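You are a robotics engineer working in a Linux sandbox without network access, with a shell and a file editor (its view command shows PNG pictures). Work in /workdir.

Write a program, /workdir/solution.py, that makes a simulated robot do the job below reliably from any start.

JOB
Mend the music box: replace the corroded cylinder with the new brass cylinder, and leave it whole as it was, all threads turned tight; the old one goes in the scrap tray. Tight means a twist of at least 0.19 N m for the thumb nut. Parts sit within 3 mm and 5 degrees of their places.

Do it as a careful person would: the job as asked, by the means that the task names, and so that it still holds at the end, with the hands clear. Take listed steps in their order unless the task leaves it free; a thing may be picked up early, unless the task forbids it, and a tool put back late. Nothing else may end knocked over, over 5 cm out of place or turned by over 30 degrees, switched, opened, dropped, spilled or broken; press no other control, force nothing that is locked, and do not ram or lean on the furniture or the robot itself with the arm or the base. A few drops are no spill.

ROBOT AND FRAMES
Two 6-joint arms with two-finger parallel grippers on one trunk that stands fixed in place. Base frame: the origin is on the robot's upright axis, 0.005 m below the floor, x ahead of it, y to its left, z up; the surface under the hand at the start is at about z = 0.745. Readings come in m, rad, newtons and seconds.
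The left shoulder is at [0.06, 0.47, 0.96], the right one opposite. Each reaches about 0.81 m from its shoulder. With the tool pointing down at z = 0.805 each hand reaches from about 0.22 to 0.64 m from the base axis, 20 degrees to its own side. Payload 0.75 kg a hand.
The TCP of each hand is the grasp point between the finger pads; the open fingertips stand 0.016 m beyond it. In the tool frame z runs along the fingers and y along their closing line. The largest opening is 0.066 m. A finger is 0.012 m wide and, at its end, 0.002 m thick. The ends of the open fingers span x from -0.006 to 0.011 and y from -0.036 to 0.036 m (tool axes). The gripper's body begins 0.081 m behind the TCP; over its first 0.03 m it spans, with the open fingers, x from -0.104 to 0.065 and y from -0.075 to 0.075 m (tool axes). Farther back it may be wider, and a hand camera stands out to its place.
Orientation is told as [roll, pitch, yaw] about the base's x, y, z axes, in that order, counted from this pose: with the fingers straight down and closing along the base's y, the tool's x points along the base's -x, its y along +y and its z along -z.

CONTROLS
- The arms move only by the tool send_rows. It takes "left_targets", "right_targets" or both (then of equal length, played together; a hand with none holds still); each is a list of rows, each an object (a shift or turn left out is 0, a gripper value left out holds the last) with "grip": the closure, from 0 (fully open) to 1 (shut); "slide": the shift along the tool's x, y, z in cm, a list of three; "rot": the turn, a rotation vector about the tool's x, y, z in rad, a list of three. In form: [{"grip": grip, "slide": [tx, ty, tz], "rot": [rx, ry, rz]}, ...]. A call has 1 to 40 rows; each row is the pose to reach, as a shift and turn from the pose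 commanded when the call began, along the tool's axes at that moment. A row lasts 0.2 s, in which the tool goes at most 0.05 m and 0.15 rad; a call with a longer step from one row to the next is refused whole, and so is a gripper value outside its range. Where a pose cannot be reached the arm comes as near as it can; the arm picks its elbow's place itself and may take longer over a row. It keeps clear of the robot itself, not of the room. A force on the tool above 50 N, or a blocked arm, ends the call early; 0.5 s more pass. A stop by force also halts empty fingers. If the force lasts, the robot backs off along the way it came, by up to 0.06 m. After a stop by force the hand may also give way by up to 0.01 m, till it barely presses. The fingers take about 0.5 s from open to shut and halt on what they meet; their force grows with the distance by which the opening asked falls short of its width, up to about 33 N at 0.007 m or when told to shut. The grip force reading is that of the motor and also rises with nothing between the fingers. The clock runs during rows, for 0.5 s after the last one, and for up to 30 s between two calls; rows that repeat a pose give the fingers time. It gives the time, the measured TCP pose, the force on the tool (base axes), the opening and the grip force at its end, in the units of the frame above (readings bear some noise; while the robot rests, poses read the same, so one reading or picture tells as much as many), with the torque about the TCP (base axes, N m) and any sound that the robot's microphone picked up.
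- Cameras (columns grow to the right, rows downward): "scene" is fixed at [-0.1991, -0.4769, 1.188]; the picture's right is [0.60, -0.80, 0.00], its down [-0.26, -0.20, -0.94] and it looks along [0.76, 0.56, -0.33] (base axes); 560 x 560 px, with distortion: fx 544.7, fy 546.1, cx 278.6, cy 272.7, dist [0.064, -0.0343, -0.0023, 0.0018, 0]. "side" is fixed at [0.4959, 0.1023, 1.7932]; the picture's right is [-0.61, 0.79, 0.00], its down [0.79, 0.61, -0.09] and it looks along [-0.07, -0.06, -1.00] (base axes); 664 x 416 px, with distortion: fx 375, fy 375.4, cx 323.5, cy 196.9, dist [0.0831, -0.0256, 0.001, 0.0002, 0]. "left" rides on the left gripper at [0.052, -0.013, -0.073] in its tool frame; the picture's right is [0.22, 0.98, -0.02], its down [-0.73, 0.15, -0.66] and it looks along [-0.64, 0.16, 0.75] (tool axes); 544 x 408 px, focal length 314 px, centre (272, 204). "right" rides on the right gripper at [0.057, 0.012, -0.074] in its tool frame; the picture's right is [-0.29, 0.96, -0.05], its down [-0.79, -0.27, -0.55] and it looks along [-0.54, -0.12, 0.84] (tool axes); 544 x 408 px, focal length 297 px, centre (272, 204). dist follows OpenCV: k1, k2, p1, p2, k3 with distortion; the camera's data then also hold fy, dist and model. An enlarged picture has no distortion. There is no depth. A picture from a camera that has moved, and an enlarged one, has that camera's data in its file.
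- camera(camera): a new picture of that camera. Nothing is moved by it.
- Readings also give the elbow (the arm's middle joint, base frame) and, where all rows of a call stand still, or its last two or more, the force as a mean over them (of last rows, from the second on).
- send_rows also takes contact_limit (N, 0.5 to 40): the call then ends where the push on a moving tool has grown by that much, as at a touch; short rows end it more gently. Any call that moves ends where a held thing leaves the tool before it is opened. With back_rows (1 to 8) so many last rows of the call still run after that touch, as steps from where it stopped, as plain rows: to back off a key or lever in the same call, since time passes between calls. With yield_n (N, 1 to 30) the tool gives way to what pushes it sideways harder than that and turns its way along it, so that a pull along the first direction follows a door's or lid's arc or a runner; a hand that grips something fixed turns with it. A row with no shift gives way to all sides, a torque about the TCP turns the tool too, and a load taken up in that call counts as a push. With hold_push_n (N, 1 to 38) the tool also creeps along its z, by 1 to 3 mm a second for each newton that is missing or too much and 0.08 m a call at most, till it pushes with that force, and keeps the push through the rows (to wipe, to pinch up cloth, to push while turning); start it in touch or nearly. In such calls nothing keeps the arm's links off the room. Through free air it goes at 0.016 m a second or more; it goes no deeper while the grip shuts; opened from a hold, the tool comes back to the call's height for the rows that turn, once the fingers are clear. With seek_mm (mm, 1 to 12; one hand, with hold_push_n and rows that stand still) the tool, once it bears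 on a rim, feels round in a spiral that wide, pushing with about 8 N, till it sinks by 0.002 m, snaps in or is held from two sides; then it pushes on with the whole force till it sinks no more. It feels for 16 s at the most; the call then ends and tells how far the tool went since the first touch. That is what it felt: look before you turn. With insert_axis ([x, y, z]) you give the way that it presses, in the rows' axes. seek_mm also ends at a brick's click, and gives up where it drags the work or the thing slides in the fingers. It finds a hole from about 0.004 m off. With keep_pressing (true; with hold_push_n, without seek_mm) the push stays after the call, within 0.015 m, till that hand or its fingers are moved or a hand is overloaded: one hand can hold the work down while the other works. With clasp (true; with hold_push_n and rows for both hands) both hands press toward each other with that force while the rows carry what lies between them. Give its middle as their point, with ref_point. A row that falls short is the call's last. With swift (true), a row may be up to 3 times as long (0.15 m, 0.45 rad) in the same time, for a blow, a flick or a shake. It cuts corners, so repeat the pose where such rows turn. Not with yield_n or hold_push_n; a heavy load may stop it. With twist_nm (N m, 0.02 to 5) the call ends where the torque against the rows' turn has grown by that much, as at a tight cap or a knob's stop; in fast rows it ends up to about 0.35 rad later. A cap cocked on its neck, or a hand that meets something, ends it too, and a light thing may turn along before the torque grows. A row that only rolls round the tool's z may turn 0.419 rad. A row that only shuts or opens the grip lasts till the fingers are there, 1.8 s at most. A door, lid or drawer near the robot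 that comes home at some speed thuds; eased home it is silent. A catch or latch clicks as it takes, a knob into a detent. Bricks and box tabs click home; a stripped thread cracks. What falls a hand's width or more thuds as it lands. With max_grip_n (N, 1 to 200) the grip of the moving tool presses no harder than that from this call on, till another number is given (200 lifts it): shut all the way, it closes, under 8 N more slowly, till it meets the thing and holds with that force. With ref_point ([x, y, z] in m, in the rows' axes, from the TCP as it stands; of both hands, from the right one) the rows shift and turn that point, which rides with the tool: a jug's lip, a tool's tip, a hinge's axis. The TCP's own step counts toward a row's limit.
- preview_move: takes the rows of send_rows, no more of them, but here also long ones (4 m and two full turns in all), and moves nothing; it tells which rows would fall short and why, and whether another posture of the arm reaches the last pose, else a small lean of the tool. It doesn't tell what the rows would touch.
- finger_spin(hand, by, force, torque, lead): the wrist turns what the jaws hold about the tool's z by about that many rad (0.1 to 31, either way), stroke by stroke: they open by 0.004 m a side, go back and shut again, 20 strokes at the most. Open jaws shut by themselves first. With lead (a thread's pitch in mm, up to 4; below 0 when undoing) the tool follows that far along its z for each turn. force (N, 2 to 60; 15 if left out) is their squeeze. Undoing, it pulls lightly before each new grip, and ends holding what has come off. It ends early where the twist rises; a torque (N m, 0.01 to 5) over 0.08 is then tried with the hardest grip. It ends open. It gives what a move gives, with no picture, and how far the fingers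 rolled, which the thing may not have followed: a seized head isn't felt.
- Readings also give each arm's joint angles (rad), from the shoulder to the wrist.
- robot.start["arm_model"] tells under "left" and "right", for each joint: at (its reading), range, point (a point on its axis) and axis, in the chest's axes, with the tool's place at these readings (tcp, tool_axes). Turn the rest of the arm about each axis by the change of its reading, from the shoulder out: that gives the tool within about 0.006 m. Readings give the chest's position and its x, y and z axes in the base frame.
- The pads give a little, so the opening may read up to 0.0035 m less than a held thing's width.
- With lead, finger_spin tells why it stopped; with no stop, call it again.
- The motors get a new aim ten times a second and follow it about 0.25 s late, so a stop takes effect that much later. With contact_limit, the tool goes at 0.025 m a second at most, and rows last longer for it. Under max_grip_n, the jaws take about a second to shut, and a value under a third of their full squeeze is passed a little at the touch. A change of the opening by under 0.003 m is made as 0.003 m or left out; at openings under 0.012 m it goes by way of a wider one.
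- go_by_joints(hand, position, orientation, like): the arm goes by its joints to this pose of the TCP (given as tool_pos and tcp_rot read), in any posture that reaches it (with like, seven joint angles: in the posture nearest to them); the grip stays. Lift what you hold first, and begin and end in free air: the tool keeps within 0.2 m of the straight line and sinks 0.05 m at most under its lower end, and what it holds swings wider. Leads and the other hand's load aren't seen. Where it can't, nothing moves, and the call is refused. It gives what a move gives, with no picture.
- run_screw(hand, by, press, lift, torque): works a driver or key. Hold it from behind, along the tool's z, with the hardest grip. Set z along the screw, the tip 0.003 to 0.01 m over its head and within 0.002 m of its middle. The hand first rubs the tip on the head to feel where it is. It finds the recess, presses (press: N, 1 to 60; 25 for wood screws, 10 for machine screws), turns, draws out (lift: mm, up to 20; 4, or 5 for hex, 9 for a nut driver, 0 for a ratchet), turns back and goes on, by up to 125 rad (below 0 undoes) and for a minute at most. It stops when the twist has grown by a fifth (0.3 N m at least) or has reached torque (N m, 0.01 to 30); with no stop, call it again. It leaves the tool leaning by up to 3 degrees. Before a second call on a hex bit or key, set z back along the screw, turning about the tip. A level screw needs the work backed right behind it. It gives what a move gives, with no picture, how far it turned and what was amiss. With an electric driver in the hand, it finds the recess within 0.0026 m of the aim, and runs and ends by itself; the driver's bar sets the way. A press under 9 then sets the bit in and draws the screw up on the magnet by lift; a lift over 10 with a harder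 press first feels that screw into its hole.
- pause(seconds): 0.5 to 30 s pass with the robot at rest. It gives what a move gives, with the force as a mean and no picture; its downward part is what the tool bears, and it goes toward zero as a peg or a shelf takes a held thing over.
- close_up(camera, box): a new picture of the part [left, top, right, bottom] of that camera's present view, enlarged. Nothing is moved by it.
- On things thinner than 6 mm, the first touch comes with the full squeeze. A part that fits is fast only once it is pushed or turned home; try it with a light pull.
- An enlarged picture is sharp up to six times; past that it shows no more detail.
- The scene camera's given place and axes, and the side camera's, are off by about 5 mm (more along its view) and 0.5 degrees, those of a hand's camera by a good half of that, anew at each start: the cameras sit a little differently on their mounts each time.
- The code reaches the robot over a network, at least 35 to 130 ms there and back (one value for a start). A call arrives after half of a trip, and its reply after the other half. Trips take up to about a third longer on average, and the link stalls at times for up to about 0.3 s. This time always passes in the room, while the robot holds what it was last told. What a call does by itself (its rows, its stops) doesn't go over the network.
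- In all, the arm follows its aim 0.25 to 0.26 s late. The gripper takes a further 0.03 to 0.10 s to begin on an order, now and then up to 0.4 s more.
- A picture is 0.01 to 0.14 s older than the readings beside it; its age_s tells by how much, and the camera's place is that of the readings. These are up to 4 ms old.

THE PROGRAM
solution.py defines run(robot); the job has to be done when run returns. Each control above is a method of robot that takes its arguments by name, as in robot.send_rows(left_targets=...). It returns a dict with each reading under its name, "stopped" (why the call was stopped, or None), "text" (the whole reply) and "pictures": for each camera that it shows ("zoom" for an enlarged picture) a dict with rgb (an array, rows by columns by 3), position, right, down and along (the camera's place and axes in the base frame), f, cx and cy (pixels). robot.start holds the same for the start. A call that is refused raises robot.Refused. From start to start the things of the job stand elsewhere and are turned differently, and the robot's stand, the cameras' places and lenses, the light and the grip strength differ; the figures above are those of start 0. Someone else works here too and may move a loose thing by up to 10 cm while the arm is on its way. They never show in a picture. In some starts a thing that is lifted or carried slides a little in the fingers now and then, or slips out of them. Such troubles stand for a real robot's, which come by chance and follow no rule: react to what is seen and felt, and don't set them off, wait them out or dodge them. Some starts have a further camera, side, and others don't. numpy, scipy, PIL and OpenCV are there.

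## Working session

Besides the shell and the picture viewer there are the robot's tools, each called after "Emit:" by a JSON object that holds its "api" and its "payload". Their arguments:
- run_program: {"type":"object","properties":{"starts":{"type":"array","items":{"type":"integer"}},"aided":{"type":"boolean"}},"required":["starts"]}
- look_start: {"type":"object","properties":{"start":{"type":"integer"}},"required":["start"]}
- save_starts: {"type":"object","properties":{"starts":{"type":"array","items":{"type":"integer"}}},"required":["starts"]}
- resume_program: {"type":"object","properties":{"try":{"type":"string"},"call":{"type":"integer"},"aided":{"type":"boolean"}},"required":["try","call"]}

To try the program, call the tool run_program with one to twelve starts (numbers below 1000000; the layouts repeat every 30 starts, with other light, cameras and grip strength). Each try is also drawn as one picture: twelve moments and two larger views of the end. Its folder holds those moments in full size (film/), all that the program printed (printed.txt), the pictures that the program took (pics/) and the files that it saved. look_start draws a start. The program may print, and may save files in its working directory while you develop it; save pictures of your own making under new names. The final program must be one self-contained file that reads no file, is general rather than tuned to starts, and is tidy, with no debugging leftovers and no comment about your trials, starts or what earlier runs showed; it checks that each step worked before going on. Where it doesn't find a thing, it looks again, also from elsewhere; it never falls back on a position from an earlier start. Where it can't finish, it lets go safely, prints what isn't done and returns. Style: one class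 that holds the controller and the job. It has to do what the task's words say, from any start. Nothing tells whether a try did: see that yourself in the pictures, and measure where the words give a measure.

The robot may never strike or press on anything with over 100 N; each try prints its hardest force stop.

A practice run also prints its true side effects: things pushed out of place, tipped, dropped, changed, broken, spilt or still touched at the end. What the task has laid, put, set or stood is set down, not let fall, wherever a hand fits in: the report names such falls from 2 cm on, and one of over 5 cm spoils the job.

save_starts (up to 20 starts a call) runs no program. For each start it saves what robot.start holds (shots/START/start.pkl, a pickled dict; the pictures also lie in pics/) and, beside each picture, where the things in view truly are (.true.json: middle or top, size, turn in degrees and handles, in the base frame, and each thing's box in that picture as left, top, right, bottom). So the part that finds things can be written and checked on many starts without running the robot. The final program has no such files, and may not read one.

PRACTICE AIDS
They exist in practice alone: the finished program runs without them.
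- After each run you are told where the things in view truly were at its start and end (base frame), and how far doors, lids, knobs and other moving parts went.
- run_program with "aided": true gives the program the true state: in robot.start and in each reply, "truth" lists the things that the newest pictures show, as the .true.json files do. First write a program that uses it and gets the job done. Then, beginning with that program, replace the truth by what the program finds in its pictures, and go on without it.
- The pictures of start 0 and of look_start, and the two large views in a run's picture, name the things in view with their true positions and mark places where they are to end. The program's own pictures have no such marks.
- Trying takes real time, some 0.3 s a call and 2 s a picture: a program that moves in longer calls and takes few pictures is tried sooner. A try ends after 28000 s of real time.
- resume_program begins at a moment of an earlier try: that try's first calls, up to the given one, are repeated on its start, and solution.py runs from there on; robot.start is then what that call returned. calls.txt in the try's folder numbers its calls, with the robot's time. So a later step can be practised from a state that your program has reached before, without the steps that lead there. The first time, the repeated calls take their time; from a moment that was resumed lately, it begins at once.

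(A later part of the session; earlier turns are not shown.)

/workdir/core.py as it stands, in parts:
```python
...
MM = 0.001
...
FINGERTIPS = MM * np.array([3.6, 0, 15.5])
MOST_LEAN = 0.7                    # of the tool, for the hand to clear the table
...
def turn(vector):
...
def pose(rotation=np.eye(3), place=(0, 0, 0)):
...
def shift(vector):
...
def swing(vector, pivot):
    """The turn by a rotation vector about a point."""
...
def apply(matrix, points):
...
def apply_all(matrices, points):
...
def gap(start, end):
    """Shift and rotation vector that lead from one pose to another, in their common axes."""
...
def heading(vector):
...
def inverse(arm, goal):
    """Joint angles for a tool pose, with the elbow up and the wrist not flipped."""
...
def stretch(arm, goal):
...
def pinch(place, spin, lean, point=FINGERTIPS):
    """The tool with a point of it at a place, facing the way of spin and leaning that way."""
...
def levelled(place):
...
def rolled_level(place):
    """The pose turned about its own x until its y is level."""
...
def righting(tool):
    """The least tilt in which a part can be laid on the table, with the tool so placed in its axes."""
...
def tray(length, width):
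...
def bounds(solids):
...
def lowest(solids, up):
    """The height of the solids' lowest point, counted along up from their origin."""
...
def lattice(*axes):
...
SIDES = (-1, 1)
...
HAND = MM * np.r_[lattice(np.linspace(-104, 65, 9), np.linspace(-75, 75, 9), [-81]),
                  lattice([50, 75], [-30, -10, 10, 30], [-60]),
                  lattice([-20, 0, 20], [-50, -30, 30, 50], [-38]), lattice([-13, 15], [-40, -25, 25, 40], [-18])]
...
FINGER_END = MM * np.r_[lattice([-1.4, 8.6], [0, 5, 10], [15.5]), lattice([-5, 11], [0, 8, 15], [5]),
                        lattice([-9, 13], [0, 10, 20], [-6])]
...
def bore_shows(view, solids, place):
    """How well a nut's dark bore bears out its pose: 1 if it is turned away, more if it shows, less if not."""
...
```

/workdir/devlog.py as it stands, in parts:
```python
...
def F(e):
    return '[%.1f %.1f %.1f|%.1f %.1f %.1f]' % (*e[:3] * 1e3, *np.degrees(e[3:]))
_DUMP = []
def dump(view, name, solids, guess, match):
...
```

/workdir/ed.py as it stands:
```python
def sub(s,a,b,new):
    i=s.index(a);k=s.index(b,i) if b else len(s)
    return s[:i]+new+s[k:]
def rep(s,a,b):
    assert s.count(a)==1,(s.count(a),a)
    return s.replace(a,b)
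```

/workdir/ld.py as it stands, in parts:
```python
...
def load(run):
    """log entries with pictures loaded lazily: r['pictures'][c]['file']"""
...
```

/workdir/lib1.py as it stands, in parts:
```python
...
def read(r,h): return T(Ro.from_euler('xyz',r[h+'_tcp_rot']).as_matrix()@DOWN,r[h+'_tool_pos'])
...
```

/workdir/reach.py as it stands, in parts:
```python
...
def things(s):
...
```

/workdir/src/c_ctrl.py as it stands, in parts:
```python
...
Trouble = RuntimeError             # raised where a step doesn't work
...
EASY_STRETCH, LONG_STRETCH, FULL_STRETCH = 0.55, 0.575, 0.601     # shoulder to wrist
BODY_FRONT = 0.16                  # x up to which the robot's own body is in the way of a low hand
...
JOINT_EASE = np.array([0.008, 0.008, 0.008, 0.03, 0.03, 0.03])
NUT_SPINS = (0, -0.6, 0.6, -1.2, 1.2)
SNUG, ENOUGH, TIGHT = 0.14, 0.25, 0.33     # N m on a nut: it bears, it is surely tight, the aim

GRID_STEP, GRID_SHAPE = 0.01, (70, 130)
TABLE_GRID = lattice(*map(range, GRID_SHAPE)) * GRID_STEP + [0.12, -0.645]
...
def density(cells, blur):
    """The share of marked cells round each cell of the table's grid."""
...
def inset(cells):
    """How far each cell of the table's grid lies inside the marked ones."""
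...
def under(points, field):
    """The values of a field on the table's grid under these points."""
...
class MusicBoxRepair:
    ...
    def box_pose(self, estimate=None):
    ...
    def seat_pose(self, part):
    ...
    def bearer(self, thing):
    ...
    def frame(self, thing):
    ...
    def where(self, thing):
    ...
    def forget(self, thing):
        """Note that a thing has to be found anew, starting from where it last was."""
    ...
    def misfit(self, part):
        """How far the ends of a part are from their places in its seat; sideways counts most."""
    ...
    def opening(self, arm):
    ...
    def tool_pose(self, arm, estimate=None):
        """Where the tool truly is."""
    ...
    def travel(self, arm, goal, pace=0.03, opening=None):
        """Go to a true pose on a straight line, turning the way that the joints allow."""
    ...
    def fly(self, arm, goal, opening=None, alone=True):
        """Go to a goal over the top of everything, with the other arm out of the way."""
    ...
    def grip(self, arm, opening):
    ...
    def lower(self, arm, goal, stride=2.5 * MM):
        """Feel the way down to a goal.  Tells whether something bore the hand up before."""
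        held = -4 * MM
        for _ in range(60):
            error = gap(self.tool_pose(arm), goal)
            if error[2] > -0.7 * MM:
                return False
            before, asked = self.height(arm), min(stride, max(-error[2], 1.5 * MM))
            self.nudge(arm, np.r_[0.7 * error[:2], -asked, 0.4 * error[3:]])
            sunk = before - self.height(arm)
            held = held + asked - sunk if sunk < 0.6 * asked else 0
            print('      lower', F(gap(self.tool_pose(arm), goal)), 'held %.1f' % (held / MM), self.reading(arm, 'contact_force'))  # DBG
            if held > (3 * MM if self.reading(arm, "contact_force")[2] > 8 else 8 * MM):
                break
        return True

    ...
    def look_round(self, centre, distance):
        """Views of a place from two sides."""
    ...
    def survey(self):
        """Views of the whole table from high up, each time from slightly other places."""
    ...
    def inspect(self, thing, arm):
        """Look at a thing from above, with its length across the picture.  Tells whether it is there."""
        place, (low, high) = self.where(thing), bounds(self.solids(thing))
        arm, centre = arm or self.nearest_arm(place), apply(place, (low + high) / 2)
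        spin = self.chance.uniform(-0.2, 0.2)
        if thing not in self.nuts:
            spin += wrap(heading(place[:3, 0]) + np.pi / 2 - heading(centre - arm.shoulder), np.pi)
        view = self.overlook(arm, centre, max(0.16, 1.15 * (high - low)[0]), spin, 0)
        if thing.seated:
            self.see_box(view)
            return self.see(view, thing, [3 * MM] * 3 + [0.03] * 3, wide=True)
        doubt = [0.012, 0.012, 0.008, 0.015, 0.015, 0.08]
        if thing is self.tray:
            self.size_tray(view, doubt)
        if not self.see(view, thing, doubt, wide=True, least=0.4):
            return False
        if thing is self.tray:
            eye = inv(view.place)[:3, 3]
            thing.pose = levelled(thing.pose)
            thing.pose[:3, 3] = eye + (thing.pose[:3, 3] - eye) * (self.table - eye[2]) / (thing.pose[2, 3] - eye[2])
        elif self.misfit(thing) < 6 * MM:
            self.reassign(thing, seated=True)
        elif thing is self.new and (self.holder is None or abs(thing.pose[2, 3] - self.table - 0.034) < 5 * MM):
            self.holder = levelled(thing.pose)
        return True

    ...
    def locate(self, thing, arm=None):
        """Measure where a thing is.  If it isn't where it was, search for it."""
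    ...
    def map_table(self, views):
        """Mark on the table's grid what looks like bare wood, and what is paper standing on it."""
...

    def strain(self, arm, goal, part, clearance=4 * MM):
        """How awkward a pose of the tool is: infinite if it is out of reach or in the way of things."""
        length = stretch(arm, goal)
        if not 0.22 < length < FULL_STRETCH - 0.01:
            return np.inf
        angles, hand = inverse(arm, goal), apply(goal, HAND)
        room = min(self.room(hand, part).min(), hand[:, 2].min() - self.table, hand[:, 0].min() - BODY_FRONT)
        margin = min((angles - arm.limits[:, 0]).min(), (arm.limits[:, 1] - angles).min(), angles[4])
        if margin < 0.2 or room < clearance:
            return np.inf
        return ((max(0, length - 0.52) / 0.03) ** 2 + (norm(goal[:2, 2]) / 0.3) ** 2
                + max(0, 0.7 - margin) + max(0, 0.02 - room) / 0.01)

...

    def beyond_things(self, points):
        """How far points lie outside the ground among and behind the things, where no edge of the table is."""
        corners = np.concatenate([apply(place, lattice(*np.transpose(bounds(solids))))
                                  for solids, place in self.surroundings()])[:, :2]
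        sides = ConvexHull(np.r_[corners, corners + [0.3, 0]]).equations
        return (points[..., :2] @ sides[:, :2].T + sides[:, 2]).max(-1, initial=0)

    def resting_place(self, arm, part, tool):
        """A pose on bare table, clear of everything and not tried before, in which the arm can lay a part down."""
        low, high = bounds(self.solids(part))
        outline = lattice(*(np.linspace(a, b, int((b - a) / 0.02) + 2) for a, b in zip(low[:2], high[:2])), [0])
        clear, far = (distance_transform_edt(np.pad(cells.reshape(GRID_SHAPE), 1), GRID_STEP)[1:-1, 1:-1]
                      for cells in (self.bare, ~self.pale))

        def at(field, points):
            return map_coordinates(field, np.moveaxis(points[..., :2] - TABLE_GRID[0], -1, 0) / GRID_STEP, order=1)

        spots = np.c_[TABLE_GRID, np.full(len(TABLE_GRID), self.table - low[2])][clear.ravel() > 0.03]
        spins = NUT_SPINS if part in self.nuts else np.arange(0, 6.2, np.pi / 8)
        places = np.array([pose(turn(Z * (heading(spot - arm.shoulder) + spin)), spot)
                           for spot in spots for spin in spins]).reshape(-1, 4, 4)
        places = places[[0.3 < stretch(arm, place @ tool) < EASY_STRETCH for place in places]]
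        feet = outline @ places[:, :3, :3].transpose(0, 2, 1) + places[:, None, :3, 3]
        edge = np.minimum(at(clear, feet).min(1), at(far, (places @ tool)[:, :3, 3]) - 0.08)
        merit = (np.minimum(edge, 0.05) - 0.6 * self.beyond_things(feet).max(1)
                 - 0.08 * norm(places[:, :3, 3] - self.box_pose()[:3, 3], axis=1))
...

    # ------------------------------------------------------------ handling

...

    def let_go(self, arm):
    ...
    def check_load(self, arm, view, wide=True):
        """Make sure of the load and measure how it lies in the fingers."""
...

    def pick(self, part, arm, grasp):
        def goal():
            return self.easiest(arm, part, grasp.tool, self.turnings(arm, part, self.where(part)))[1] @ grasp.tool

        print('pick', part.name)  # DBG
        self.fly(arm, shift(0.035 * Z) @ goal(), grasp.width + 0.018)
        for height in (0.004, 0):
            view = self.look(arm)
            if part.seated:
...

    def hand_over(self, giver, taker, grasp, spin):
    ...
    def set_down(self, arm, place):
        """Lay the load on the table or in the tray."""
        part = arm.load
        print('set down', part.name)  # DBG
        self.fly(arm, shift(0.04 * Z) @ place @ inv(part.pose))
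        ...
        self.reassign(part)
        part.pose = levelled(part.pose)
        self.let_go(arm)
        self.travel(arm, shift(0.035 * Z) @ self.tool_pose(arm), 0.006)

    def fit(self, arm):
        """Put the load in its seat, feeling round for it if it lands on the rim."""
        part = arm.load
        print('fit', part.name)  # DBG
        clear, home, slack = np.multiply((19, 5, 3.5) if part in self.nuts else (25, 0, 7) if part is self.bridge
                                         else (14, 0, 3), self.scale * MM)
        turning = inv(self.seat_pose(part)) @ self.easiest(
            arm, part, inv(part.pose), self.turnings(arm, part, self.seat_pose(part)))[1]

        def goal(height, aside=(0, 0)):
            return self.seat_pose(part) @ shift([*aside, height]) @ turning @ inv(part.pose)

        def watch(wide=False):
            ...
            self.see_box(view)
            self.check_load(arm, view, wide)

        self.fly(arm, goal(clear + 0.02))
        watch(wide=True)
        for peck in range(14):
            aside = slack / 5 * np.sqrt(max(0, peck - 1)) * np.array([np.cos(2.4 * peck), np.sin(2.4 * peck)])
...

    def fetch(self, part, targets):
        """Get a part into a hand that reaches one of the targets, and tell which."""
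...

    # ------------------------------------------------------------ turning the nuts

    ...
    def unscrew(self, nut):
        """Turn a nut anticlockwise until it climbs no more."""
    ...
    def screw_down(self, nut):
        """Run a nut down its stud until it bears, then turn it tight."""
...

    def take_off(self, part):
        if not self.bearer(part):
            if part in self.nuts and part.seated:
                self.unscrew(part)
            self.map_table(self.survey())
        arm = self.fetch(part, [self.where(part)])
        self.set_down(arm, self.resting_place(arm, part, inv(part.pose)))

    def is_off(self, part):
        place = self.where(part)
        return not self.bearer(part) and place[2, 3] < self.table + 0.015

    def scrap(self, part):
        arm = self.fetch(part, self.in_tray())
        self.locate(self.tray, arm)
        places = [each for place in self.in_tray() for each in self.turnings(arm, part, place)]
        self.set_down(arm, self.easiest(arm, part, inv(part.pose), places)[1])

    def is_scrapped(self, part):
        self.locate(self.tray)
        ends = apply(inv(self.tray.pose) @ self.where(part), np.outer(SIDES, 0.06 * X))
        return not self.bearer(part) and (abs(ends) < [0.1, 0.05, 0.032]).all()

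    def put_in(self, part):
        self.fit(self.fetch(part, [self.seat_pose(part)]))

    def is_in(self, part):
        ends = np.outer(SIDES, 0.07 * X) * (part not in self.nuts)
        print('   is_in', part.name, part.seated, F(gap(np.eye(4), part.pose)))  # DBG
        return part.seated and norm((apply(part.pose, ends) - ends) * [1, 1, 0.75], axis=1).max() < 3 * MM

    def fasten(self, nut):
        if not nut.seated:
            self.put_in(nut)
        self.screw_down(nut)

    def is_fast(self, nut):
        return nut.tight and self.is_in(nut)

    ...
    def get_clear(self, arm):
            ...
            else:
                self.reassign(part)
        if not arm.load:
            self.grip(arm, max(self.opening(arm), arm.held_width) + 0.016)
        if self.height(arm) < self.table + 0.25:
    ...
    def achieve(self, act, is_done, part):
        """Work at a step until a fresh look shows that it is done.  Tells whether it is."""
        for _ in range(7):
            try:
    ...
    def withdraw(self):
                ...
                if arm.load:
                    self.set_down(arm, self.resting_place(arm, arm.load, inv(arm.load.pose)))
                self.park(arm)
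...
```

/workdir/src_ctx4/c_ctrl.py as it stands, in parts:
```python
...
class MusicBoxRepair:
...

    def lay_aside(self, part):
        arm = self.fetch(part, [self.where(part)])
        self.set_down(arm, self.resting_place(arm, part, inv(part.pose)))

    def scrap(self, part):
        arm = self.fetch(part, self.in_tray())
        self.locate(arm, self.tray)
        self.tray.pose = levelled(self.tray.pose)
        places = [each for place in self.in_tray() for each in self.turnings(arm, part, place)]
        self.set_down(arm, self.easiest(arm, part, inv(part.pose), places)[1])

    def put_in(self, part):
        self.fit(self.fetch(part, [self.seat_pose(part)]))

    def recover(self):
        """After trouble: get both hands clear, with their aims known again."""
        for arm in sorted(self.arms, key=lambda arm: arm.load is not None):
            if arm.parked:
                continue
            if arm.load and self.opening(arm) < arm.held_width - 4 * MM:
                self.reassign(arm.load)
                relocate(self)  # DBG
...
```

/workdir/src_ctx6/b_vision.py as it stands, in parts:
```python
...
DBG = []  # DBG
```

```bash
cd /workdir && export OMP_NUM_THREADS=1 OPENBLAS_NUM_THREADS=1 && python3 - <<'E'
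from ed import *
s=open('src/c_ctrl.py').read()
s=rep(s,"NUT_SPINS = (0, -0.6, 0.6, -1.2, 1.2)\n","SPINS = np.array([0, -1, 1, -2, 2, -3, 3, -4, 4, -5, 5, 6]) * np.pi / 6\n")
s=rep(s,"max(0.16, 1.15 * (high - low)[0]), spin, 0)","max(0.16, 1.15 * (high - low)[0]), spin, 0.25 * (thing in self.nuts))")
s=rep(s,'''            return False
        if thing is self.tray:
            eye''','''            return False
        if thing in self.nuts and bore_shows(view, self.solids(thing), view.place @ thing.pose) < 0.7:
            print('!  no bore')  # DBG
            return False
        if thing is self.tray:
            eye''')
s=sub(s,"    def strain(","    def beyond_things(",'''    def on_paper(self, points):
        """Near 1 if any of these points is in the leaflet, which leans back from its foot."""
        return under(points - 0.45 * (points[:, 2:] - self.table) * X, density(self.pale, 0.015)).max().round(1)

    def strain(self, arm, part, grasp, place, clearance=4 * MM):
        """How awkward it is to hold a part so in this pose: infinite if out of reach or in the way of things."""
        goal = place @ grasp.tool
        length, low = stretch(arm, goal), goal[2, 3] < self.table + 0.15
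        if not 0.22 < length < FULL_STRETCH - 0.01 or low and goal[2, 2] > -np.cos(MOST_LEAN + 0.05):
            return np.inf
        angles, hand = inverse(arm, goal), apply(goal, HAND)
        room = min(self.room(hand, part).min(), hand[:, 0].min() - BODY_FRONT)
        margin = min((angles - arm.limits[:, 0]).min(), (arm.limits[:, 1] - angles).min(), angles[4])
        if margin < 0.2 or room < clearance or hand[:, 2].min() < self.table + 8 * MM:
            return np.inf
        finger = FINGER_END + Y * grasp.width / 2
        fingers = apply(goal, np.r_[finger, finger * [1, -1, 1]])
        pinched = 2 * MM - np.minimum(self.room(fingers, part), fingers[:, 2] - self.table)
        return ((max(0, length - 0.52) / 0.03) ** 2 + (norm(goal[:2, 2]) / 0.3) ** 2 + max(0, 0.7 - margin)
                + max(0, 0.02 - room) / 0.01 + 2 * pinched.clip(0).sum() / MM + 20 * self.on_paper(hand))

    def grasps(self, part):
        """The ways to hold a part: the tool's pose in its axes, the width, the offset along it, the drawbacks."""
        return [SimpleNamespace(tool=pinch(np.array(place) * self.scale * MM, spin, lean, FINGERTIPS - 2 * MM * Z),
                                width=width * self.scale * MM, along=place[0],
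                                cost=cost + min(3, 8 * abs(lean - np.clip(lean, *part.leans))))
                for place, spin, width, cost in part.holds for lean in np.arange(-3.1, 3.11, 0.1)
                if part not in self.cylinders or abs(lean) < 0.65]

    @staticmethod
    def present_grasp(arm):
        return SimpleNamespace(tool=inv(arm.load.pose), width=arm.held_width)

    def turnings(self, arm, part, *places):
        """The poses in which a part may as well be at these places, given that it is round."""
        if part in self.cylinders:
            return [rolled_level(place) @ pose(turn(X * roll)) for place in places for roll in (0, -0.12, 0.12)]
        if part in self.nuts:
            return [place @ pose(turn(Z * (heading((place[:3, 3] - arm.shoulder + 4 * Z) @ place[:3, :3]) + spin)))
                    for place in places for spin in SPINS]
        return places

    def easiest(self, arm, part, grasp, places):
        """Of these poses of a part, the one that strains least in this grasp: strain, pose."""
        return min(((self.strain(arm, part, grasp, place) + 0.03 * rank, place)
                    for rank, place in enumerate(places)), key=lambda each: each[0])

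    def in_tray(self):
        return [self.tray.pose @ pose(turn(Z * spin), Z * (4 + 15 * self.scale) * MM) for spin in (0, np.pi)]

    def meeting(self, arm, spin):
        """The cylinder's pose where it changes hands, rolled towards this arm."""
        roll = -arm.side * np.sign(np.cos(spin))
        return pose(turn(Z * spin) @ turn(X * roll), [0.33, 0, self.table + 0.2])

    def choose_grasp(self, arm, part, grasps, *stops):
        """The grasp that serves best at all stops, each a list of poses that would do: strain, arm, grasp."""
        return min(((sum(self.easiest(arm, part, grasp, places)[0] for places in stops) + grasp.cost, arm, grasp)
                    for grasp in grasps), key=lambda each: each[0])

    def plan(self, part, targets):
        """How to get a part to one of the targets, if it can be: a list of (arm, grasp), and how the hands meet."""
        plans, grasps = [(np.inf, [], None)], self.grasps(part)
        for arm in self.arms:
            strain, *hand = self.choose_grasp(arm, part, grasps, self.turnings(arm, part, self.where(part)),
                                              self.turnings(arm, part, *targets))
            plans.append((strain, [hand], None))
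        if part in self.cylinders and min(plan[0] for plan in plans) > 12:
            for giver, taker in (self.arms, self.arms[::-1]):
                for spin, along in lattice([0, np.pi], [-19, 19]):
                    give, take = (
                        self.choose_grasp(arm, part, [grasp for grasp in grasps if grasp.along == offset],
                                          self.turnings(arm, part, *places), [self.meeting(arm, spin)])
                        for arm, offset, places in ((giver, along, [self.where(part)]), (taker, -along, targets)))
                    plans.append((give[0] + take[0] - 8, [give[1:], take[1:]], spin))
        print('plan', part.name, ['%.1f %s' % (p[0], [G(*h) for h in p[1]]) for p in sorted(plans, key=lambda p: p[0])[:1]])  # DBG
        return min(plans, key=lambda plan: plan[0])[1:]

    def righting_grasp(self, part):
        """The arm and grasp with which a part can be taken up and laid down most nearly upright."""
        grasps = self.grasps(part)
        for grasp in grasps:
            grasp.cost += 30 * norm(righting(grasp.tool))
        strain, *hand = min((self.choose_grasp(arm, part, grasps, self.turnings(arm, part, self.where(part)))
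                             for arm in self.arms), key=lambda each: each[0])
        print('righting', part.name, '%.1f' % strain, G(*hand))  # DBG
        if strain == np.inf:
            raise Trouble(f"the {part.name} is out of reach")
        return hand

''')
s=sub(s,"    def resting_place(","    # ------------------------------------------------------------ handling",'''    def resting_places(self, arm):
        """Poses on bare table, clear of everything, in which the arm can lay its load down; the best first."""
        part, grasp, solids = arm.load, self.present_grasp(arm), self.solids(arm.load)
        posture = turn(righting(grasp.tool))
        outline = lattice(*(np.linspace(a, b, int((b - a) / 0.02) + 2) for a, b in zip(*bounds(solids))))
        clear = inset(self.bare)
        spots = np.c_[TABLE_GRID, np.full(len(TABLE_GRID), self.table - lowest(solids, posture[2]))]
        facing = heading(posture @ grasp.tool[:3, 1]) - np.pi / 2
        places = np.array([pose(turn(Z * (heading(spot - arm.shoulder) + spin - facing)) @ posture, spot)
                           for spot in spots[clear.ravel() > 0.03] for spin in SPINS]).reshape(-1, 4, 4)
        feet = apply_all(places, outline)
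        edge = np.minimum(under(feet, clear).min(1), under((places @ grasp.tool)[:, :3, 3], inset(~self.pale)) - 0.08)
        worth = (np.minimum(edge, 0.05) - 0.6 * self.beyond_things(feet).max(1) - 0.003 * np.resize(SPINS ** 2, len(edge))
                 - 0.08 * norm(places[:, :3, 3] - self.box_pose()[:3, 3], axis=1))
        for index in np.argsort(-worth):
            if (edge[index] > 0.015 and 0.3 < stretch(arm, places[index] @ grasp.tool) < EASY_STRETCH
                    and self.room(feet[index], part).min() > min(edge[index], 0.045) - 0.005
                    and self.strain(arm, part, grasp, places[index], 0.018) < np.inf):
                yield places[index]

    def handy_place(self, arm):
        """A resting place from which the load can be taken on: to its seat, or from the other side to right it."""
        part, tool = arm.load, inv(arm.load.pose)
        seaters = [self.choose_grasp(each, part, self.grasps(part), self.turnings(each, part, self.seat_pose(part)))
                   for each in self.arms]

        def handy(place):
            if place[2, 2] < 0.9:
                return stretch(arm, swing(Z * np.pi, place[:3, 3]) @ place @ tool) < EASY_STRETCH
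            return part in self.cylinders or any(
                strain + self.easiest(each, part, grasp, self.turnings(each, part, levelled(place)))[0] < np.inf
                for strain, each, grasp in seaters)

        return next(filter(handy, self.resting_places(arm)), None)

''')
s=sub(s,"    def pick(","        self.fly(arm, shift(0.035 * Z) @ goal(), grasp",'''    def pick(self, part, arm, grasp):
        def goal():
            return self.where(part) @ grasp.tool

        print('pick', part.name)  # DBG
        turning = self.easiest(arm, part, grasp, self.turnings(arm, part, self.where(part)))[1]
        part.pose = inv(self.frame(part)) @ turning
''')
s=rep(s,'''        part.pose = levelled(part.pose)
        self.let_go(arm)
        self.travel(arm, shift(0.035 * Z) @ self.tool_pose(arm), 0.006)
''','''        part.pose = levelled(part.pose)
        if place[2, 2] < 0.95:
            self.forget(part)
        self.let_go(arm)
        self.travel(arm, shift(0.035 * Z) @ self.tool_pose(arm), 0.006)

    def lay_down(self, arm):
        """Lay the load on the table, at a place not tried before."""
        place = self.handy_place(arm)
        place = next(self.resting_places(arm), None) if place is None else place
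        if place is None:
            raise Trouble(f"there is no room to lay the {arm.load.name} down")
        print('rest', arm.load.name, F(gap(np.eye(4), place)))  # DBG
        self.bare = self.bare & (norm(TABLE_GRID - place[:2, 3], axis=1) > GRID_STEP)
        self.set_down(arm, place)
''')
s=rep(s,"arm, part, inv(part.pose), self.turnings(arm, part, self.seat_pose(part)))[1]","arm, part, self.present_grasp(arm), self.turnings(arm, part, self.seat_pose(part)))[1]")
s=rep(s,'''            self.check_load(arm, view, wide)

''','''            self.check_load(arm, view, wide)
            if self.room(apply(goal(home), HAND)).min() < 2 * MM or stretch(arm, goal(home)) > FULL_STRETCH:
                raise Trouble(f"the {part.name} has turned too far in the fingers")

''')
s=sub(s,"    def fetch(","    # ------------------------------------------------------------ turning the nuts",'''    def lay_aside(self, part):
        """Take a part up, unless a hand has it, and lay it on the table as nearly upright as can be."""
        if not self.bearer(part):
            self.map_table(self.survey())
            self.pick(part, *self.righting_grasp(part))
        self.lay_down(self.bearer(part))

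    def fetch(self, part, targets):
        """Get a part into a hand that reaches one of the targets, and tell which.

        A part that lies wrong for this, or that is still held from a failed try, is only laid aside.
        """
        hands, spin = ([], None) if self.bearer(part) else self.plan(part, targets)
        if not hands:
            return self.lay_aside(part)
        self.pick(part, *hands[0])
        if spin is not None:
            self.hand_over(self.bearer(part), *hands[1], spin)
        return self.bearer(part)

''')
s=sub(s,"    def take_off(","    def is_fast(",'''    def take_off(self, part):
        if part in self.nuts and part.seated:
            self.unscrew(part)
        self.lay_aside(part)

    def is_off(self, part):
        place = self.where(part)
        return not self.bearer(part) and place[2, 3] < self.table + 0.007 and place[2, 2] > 0.98

    def scrap(self, part):
        arm = self.fetch(part, self.in_tray())
        if arm:
            self.locate(self.tray, arm)
            places = self.turnings(arm, part, *self.in_tray())
            self.set_down(arm, self.easiest(arm, part, self.present_grasp(arm), places)[1])

    def is_scrapped(self, part):
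        self.locate(self.tray)
        ends = apply(inv(self.tray.pose) @ self.where(part), np.outer(SIDES, 0.06 * X))
        return not self.bearer(part) and (abs(ends) < [0.1, 0.05, 0.032]).all()

    def put_in(self, part):
        arm = self.fetch(part, [self.seat_pose(part)])
        if arm:
            self.fit(arm)

    def is_in(self, part):
        print('   is_in', part.name, part.seated, F(gap(np.eye(4), part.pose)))  # DBG
        return part.seated and self.misfit(part) < 3 * MM

    def fasten(self, nut):
        if not nut.seated:
            self.put_in(nut)
        if nut.seated:
            self.screw_down(nut)

''')
s=sub(s,"        part = arm.load\n        if part and self.opening","        if not arm.load:\n            self.grip(arm, max",'''        if arm.load and self.opening(arm) < arm.held_width - 5 * MM:
            self.forget(arm.load)
''')
s=rep(s,"for _ in range(7):","for _ in range(9):")
s=rep(s,"self.set_down(arm, self.resting_place(arm, arm.load, inv(arm.load.pose)))","self.lay_down(arm)")
open('src/c_ctrl.py','w').write(s)
s=open('devlog.py').read()
s=rep(s,"_DUMP = []","""def G(arm, g):
    return '%s a%d w%d spin %.0f lean %.1f' % (arm.name, g.along, g.width * 1e3, np.degrees(heading(g.tool[:3, 1])) - 90, np.arctan2(-g.tool[2, 0], -g.tool[2, 2]))
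_DUMP = []""")
open('devlog.py','w').write(s)
E
./mk.sh devlog.py; cat mock2.py | head -60; python3 - <<'E'
from core import *
for l in (0.3,1.0,-1.0,2.5):
    t=pinch([0,0,0],0.3,l);r=righting(t);print(l,norm(r),np.arccos(-(turn(r)@t[:3,2])[2]),np.arctan2(-t[2,0],-t[2,2]))
p=pose(turn([0.7,0.2,0.4]));print(rolled_level(p).round(2))
E
```

```text
from mock import *
from mont import mont
def draw(bare,pale,sur,title,k=2):
    im=np.zeros(GRID_SHAPE+(3,),np.uint8);im[bare.reshape(GRID_SHAPE)]=(70,100,130);im[pale.reshape(GRID_SHAPE)]=200
    im=cv2.resize(im[::-1,::-1],None,fx=k,fy=k,interpolation=0)
    for sol,P in sur:
        lo,hi=bounds(sol);c=apply(P,[[lo[0],lo[1],0],[hi[0],lo[1],0],[hi[0],hi[1],0],[lo[0],hi[1],0]])
        u=(np.array(GRID_SHAPE)-.5-(c[:,:2]-TABLE_GRID[0])/GRID_STEP)*k;cv2.polylines(im,[np.int32(u[:,::-1])],True,(0,255,255) if hi[2]-lo[2]<.023 else (0,200,0))
    cv2.putText(im,str(title),(2,12),0,.45,(0,0,255));return im
if __name__=='__main__':
  ims=[]
  for n in map(int,sys.argv[2:]):
    j,bot=setup(n);buf=io.StringIO();err='';sur=[j.surroundings()];sc=j.scrap
    def scrap(p): sur[0]=j.surroundings();return sc(p)
    j.scrap=scrap
    try:
        with contextlib.redirect_stdout(buf): j.repair()
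    except Exception: err=traceback.format_exc().split('\n')[-2]
    P=[l for l in buf.getvalue().split('\n') if l.startswith('plan')]
    print(n,' '.join(l.split('[(')[0].split()[-1]+('H' if not l.endswith('None') else '') for l in P),*bot.warn,err,flush=True)
    ims.append(draw(j.bare,j.pale,sur[0],n))
  mont(ims,sys.argv[1],5,260)
0.3 0.0 0.3000000000000001 0.3
1.0 0.29999999999964344 0.7000000000003567 1.0
-1.0 0.29999999999964344 0.7000000000003567 -1.0
2.5 1.7999999999969925 0.7000000000030073 2.5
[[ 0.91 -0.42  0.04  0.  ]
 [ 0.42  0.91  0.02  0.  ]
 [-0.05  0.    1.    0.  ]
 [ 0.    0.    0.    1.  ]]
```

```bash
cd /workdir && cat mock.py
```

```text
"""planning-only dry run: perfect vision, dead-band joints; checks limits and hand clearance"""
import sys,pickle,io,contextlib,traceback,time
import solution as S
from solution import *
from reach import things
class Bot:
    Refused=RuntimeError
    def __init__(s,start): s.start=start;s.r=dict(start);s.log=[];s.warn=set()
    def bind(s,j): s.j=j;s.cmd={a.name:a.command for a in j.arms};s.q={a.name:j.angles(a) for a in j.arms}
    def aim(s,a,c):
        q=inverse(a,c);w,f=s.j.leads(a,q);s.cmd[a.name]=c
        where=[x.name for x in traceback.extract_stack() if x.filename.endswith('solution.py') and x.name not in('repair','attempt','send','follow','travel')]
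        if (q<a.limits[:,0]+.09).any() or (q>a.limits[:,1]-.09).any() or q[4]<.1 or norm(gap(forward(a,q)[0],c))>.002: s.warn.add(f'LIMIT {a.name} {where} {np.flatnonzero((q<a.limits[:,0]+.09)|(q>a.limits[:,1]-.09))}')
        q=s.q[a.name]=np.clip(s.q[a.name],q-w-f,q-w+f);P=forward(a,q)[0]
        if P[2,3]<s.j.table+.2 and s.j.room(apply(P,HAND),a.load).min()<.002: s.warn.add(f'HIT {a.name} {where}')
        s.r=dict(s.r,stopped=None,text='',**{a.name+'_tool_pos':P[:3,3],a.name+'_tcp_rot':Rotation.from_matrix(P[:3,:3]@POINTING_DOWN).as_euler('xyz'),a.name+'_joint angles':np.insert(q,2,0)})
    def send_rows(s,**k):
        (n,rows),=k.items();a=getattr(s.j,n[:-8]);c=s.cmd[a.name];s.log.append(0)
        for w in rows[2::3]+rows[-1:]: s.aim(a,c@pose(turn(w['rot']),np.array(w['slide'])/100))
        if 'grip' in w: s.r[a.name+'_gripper_width']=.066*(1-w['grip'])
        return s.r
    def go_by_joints(s,hand,position,orientation,like):
        s.aim(getattr(s.j,hand),pose(Rotation.from_euler('xyz',orientation).as_matrix()@POINTING_DOWN,position));return s.r
class J(MusicBoxRepair):
    def look(s,arm): return SimpleNamespace(arm=arm,place=s.to_camera(arm))
    def see(s,*a,**k): return True
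    def see_box(s,*a,**k): return True
    def settle(s,arm,goal,*a): s.travel(arm,goal)
    def lower(s,arm,goal): s.travel(arm,shift(Z*(.012 if goal[2,3]<s.table+.04 else .002))@goal);return True
    def close_on(s,arm,part,width): s.grip(arm,width);arm.held_width=width
    def unscrew(s,nut):
        p=s.plan_strokes(nut);s.reach_round(p,-p.swing);s.regrip(p,-p.swing);s.twist(p,2*p.swing,0);s.let_go(p.arm);nut.pose=shift(Z*.005)
    screw_down=unscrew
def setup(n):
    bot=Bot(pickle.load(open(f'shots/{n}/start.pkl','rb')));j=J(bot);bot.bind(j);T={t['name']:t for t in things(n)};b=T['music box'];z=b['foot_top_z'][0]
    tp=lambda t:pose(turn(Z*np.radians(t['yaw'])),[*t['centre'][:2],z])
    j.estimate[24:]=[*b['centre'][:2],z,np.radians(b['yaw']),b['size'][0]/.24]
    j.holder.pose=tp(T['cylinder holder']);j.new.pose=j.holder.pose@shift(Z*.034*j.scale);j.tray.pose=tp(T['scrap tray'])
    P=np.c_[TABLE_GRID,np.full(len(TABLE_GRID),z)];room=j.room(P);on=P[room<.001]
    j.pale=np.zeros(len(P),bool)
    if 'music box leaflet' in T: u=apply(inv(tp(T['music box leaflet'])),P);j.pale=(abs(u[:,0])<.22)&(u[:,1]>-.1)
    j.bare=(room>.008)&(P[:,0]>on[:,0].min()-.02)&(P[:,1]>on[:,1].min()-.04)&(room<.2)&~j.pale
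    return j,bot
if __name__=='__main__':
  for n in map(int,sys.argv[2:]):
    j,bot=setup(n);buf=io.StringIO();t=time.time();err=''
    try:
        with contextlib.redirect_stdout(buf): j.repair()
    except Exception: err=traceback.format_exc()[-400:]
    print(n,'%.0fs'%(time.time()-t),*bot.warn,err,*['\n  '+l for l in buf.getvalue().split('\n') if l.startswith(tuple(sys.argv[1].split(',')))])
```

```bash
cd /workdir && export OMP_NUM_THREADS=1 OPENBLAS_NUM_THREADS=1 && python3 - <<'E'
from ed import *
s=open('mock.py').read()
s=rep(s,"    screw_down=unscrew\n","""    def screw_down(s,nut): s.unscrew(nut);nut.tight=True;nut.pose=np.eye(4)
    def map_table(s,v): pass
    def locate(s,t,arm=None):
        if t.pose is None:
            s.look_round(np.r_[t.lost_at[:2,3],s.table+.03],0.28);s.look_round(t.lost_at[:3,3],0.18)
            P=s.put;up=P[2,:3]
            if t in s.nuts:
                a=np.arccos(up[2]);a=0 if a<.45 else .94 if a<1.25 else np.pi/2 if a<2.1 else np.pi;new=np.r_[up[:2]/norm(up[:2])*np.sin(a),np.cos(a)]
            else:
                a=np.degrees(np.arctan2(up[1],up[2]));a=np.radians(0 if -70<a<85 else -97 if -136<a<0 else 162);new=np.array([0,np.sin(a),np.cos(a)])
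            R=P[:3,:3]@Rotation.align_vectors([up],[new])[0].as_matrix();t.pose=pose(R,[*P[:2,3],s.table-lowest(s.solids(t),R[2])])
    def set_down(s,arm,place): s.put=place;super().set_down(arm,place)
""")
s=rep(s,"j.holder.pose=tp(T['cylinder holder']);j.new.pose=j.holder.pose@shift(Z*.034*j.scale)","j.box_found=j.left.calibrated=j.right.calibrated=True;j.holder=j.new.pose=tp(T['cylinder holder'])@shift(Z*.034*j.scale)")
s=rep(s,"Refused=RuntimeError","Refused=KeyError")
s=rep(s,"*['\\n  '+l for l in","*['| '+l.split('[',1)[-1].replace('right','R').replace('left','L').replace('thumb nut','').replace('spin ','s').replace('lean ','l').translate({39:None,34:None,91:None,93:None}) for l in")
open('mock.py','w').write(s)
E
timeout 560 python3 mock.py plan,righting,Trouble,Not 0 1 2 3 4 5 6 7 8 9 > v/a.txt 2>&1 & timeout 560 python3 mock.py plan,righting,Trouble,Not 10 11 12 13 14 15 16 17 18 19 > v/b.txt 2>&1; wait; cat v/a.txt v/b.txt | sed 's/Ring//g; s/a0 //g' | cut -c1-420
```

```text
0 12s  |  L  0.7 L w24 s0 l0.2 |  R  1.3 R w24 s0 l0.3 |  bridge 3.3 L w8 s-180 l-0.5 | 4.8 L a-19 w29 s-180 l-0.2 | 5.7 R a19 w29 s0 l-0.2 | 6.6 L w8 s-180 l-0.5 | 1.3 L w24 s0 l0.2 | 2.6 R w24 s0 l0.3
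1 17s  |  L  0.6 R w26 s0 l0.2 |  R  0.4 R w26 s0 l0.2 |  bridge 0.1 R w9 s-180 l0.0 | 12.0 R a19 w31 s-180 l0.0, L a-19 w31 s-180 l0.0 | 1.3 R w31 s-180 l0.0 | 0.5 R w9 s0 l0.0 | 1.2 R w26 s0 l0.2 | 1.1 R w26 s0 l0.2
2 14s  |  L  0.8 L w26 s0 l0.2 |  R  0.4 R w26 s0 l0.2 |  bridge 0.5 R w9 s0 l-0.1 | 4.2 L a-19 w31 s-180 l-0.2 | 1.5 R w31 s-180 l0.1 | 0.8 R w9 s0 l-0.1 | 2.5 L w26 s0 l0.3 | 2.0 R w26 s0 l0.2
3 12s  |  L  0.7 L w23 s0 l0.2 |  R  0.6 R w23 s0 l0.2 |  bridge 2.3 R w8 s0 l-0.4 | 4.1 L w28 s-180 l-0.2 | 3.1 R w28 s0 l-0.2 | 4.4 R w8 s0 l-0.3 | 2.1 L w23 s0 l0.2 | 2.2 R w23 s0 l0.2
4 13s  |  L  4.9 R w24 s0 l0.6 |  R  0.7 R w24 s0 l0.2 |  bridge 3.6 R w8 s0 l-0.5 | 14.2 R a19 w29 s0 l-0.2, L a-19 w29 s0 l0.0 | 4.0 R a19 w29 s0 l-0.2 | 7.3 R w8 s0 l-0.4 | 8.5 R w24 s0 l0.5 | 1.6 R w24 s0 l0.2
5 15s  |  L  0.5 R w25 s0 l0.2 |  R  0.5 R w25 s0 l0.2 |  bridge 0.0 R w8 s-180 l0.0 | 14.3 R a19 w30 s-180 l0.0, L a-19 w30 s-180 l-0.2 | 1.1 R w30 s-180 l0.0 | 1.4 R w8 s-180 l0.0 | 1.2 R w25 s0 l0.2 | 1.1 R w25 s0 l0.1
6 13s  |  L  0.5 L w23 s0 l0.2 |  R  1.9 R w23 s0 l0.4 |  bridge 1.6 L w8 s-180 l-0.3 | 2.5 L w27 s-180 l-0.2 | 7.8 R a19 w27 s0 l-0.2 | 3.0 L w8 s-180 l-0.3 | 1.3 L w23 s0 l0.2 | 3.3 R w23 s0 l0.3
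7 15s  |  L  0.7 L w24 s0 l0.2 |  R  0.6 R w24 s0 l0.2 |  bridge 2.1 R w8 s0 l-0.4 | 3.5 L w28 s-180 l-0.2 | 3.3 R w28 s0 l-0.2 | 3.3 R w8 s0 l-0.3 | 1.3 L w24 s0 l0.2 | 2.4 R w24 s0 l0.2
8 17s  |  L  0.6 L w23 s0 l0.2 |  R  0.6 R w23 s0 l0.2 |  bridge 2.2 L w8 s-180 l-0.4 | 4.8 L a-19 w28 s-180 l-0.2 | 1.4 R w28 s0 l0.0 | 5.0 L w8 s-180 l-0.4 | 2.1 L w23 s0 l0.2 | 2.3 R w23 s0 l0.2
9 19s  |  L  2.2 R w26 s0 l0.4 |  R  0.5 R w26 s0 l0.2 |  bridge 1.6 R w9 s0 l-0.3 | 12.1 R a19 w31 s0 l-0.1, L a-19 w31 s0 l0.0 | 1.6 R w31 s0 l-0.1 | 2.4 R w9 s0 l-0.2 | 3.8 R w26 s0 l0.3 | 1.7 R w26 s0 l0.2
10 16s  |  L  0.5 R w27 s0 l0.2 |  R  0.6 R w27 s0 l0.2 |  bridge 1.0 R w9 s-180 l-0.1 | 14.0 R a19 w32 s-180 l0.0, L a-19 w32 s-180 l-0.1 | 1.1 R w32 s-180 l0.0 | 1.4 R w9 s-180 l-0.1 | 1.1 R w27 s0 l0.2 | 1.1 R w27 s0 l0.2
11 13s  |  L  0.5 L w26 s0 l0.2 |  R  1.4 R w26 s0 l0.3 |  bridge 2.4 L w9 s-180 l-0.4 | 4.3 L a-19 w31 s0 l0.2 | 5.7 R w31 s0 l-0.2 | 4.1 L w9 s-180 l-0.3 | 2.2 L w26 s0 l0.2 | 2.5 R w26 s0 l0.3
12 13s  |  L  0.4 L w23 s0 l0.2 |  R  2.0 L w23 s0 l0.4 |  bridge 0.6 L w8 s-180 l-0.1 | 1.8 L w28 s-180 l-0.1 | 13.9 R a19 w28 s0 l-0.2, L a-19 w28 s0 l0.1 | 1.9 L w8 s-180 l-0.1 | 1.3 L w23 s0 l0.2 | 4.9 L w23 s0 l0.4
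13 13s  |  L  1.1 L w26 s0 l0.2 |  R  4.4 R w26 s0 l0.6 |  bridge 5.3 L w40 s-90 l-0.5 | 4.8 L a-19 w31 s-180 l-0.2 | 14.0 R a19 w31 s-180 l0.0, L a-19 w31 s-180 l-0.3 | 7.7 L w40 s-90 l-0.4 | 1.6 L w26 s0 l0.2 | 8.7 L w26 s0 l0.5
14 13s  |  L  2.7 R w25 s0 l0.4 |  R  0.6 R w25 s0 l0.2 |  bridge 2.7 R w39 s-90 l-0.3 | 15.2 R a19 w30 s0 l-0.1, L a-19 w30 s-180 l-0.1 | 2.3 R w30 s0 l-0.1 | 4.2 R w39 s-90 l-0.2 | 4.6 R w25 s0 l0.4 | 2.3 R w25 s0 l0.2
15 14s  |  L  0.5 R w26 s0 l0.2 |  R  0.4 R w26 s0 l0.2 |  bridge 0.0 R w9 s0 l0.0 | 10.0 L a-19 w31 s0 l0.4 | 1.1 R w31 s-180 l0.0 | 0.1 R w9 s0 l0.0 | 1.5 R w26 s0 l0.2 | 1.1 R w26 s0 l0.2
16 13s  |  L  0.6 L w26 s0 l0.2 |  R  1.1 R w26 s0 l0.3 |  bridge 3.4 L w9 s-180 l-0.5 | 4.3 L a-19 w31 s-180 l-0.2 | 4.9 R a19 w31 s0 l-0.2 | 6.5 L w9 s-180 l-0.4 | 2.5 L w26 s0 l0.2 | 3.1 R w26 s0 l0.3
17 16s  |  L  3.0 L w27 s0 l0.5 |  R  0.6 R w27 s0 l0.2 |  bridge 3.1 R w41 s-90 l-0.4 | 12.9 R a19 w32 s0 l-0.2, L a-19 w32 s0 l0.0 | 2.8 R w32 s0 l-0.2 | 6.0 R w41 s-90 l-0.4 | 5.7 L w27 s0 l0.4 | 1.3 R w27 s0 l0.2
18 19s  |  L  0.4 L w25 s0 l0.2 |  R  0.6 L w25 s0 l0.2 |  bridge 0.1 L w8 s-180 l0.0 | 1.3 L w29 s0 l0.0 | 11.9 R a19 w29 s0 l0.0, L a-19 w29 s0 l0.0 | 0.3 L w8 s0 l0.0 | 1.0 L w25 s0 l0.2 | 1.2 L w25 s0 l0.2
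19 19s  |  L  0.4 L w26 s0 l0.2 |  R  0.6 L w26 s0 l0.2 |  bridge 0.1 L w9 s0 l0.0 | 1.3 L w30 s0 l0.0 | 12.2 R a19 w30 s0 l0.0, L a-19 w30 s0 l0.0 | 1.1 L w39 s-90 l0.0 | 1.0 L w26 s0 l0.2 | 1.2 L w26 s0 l0.2
```

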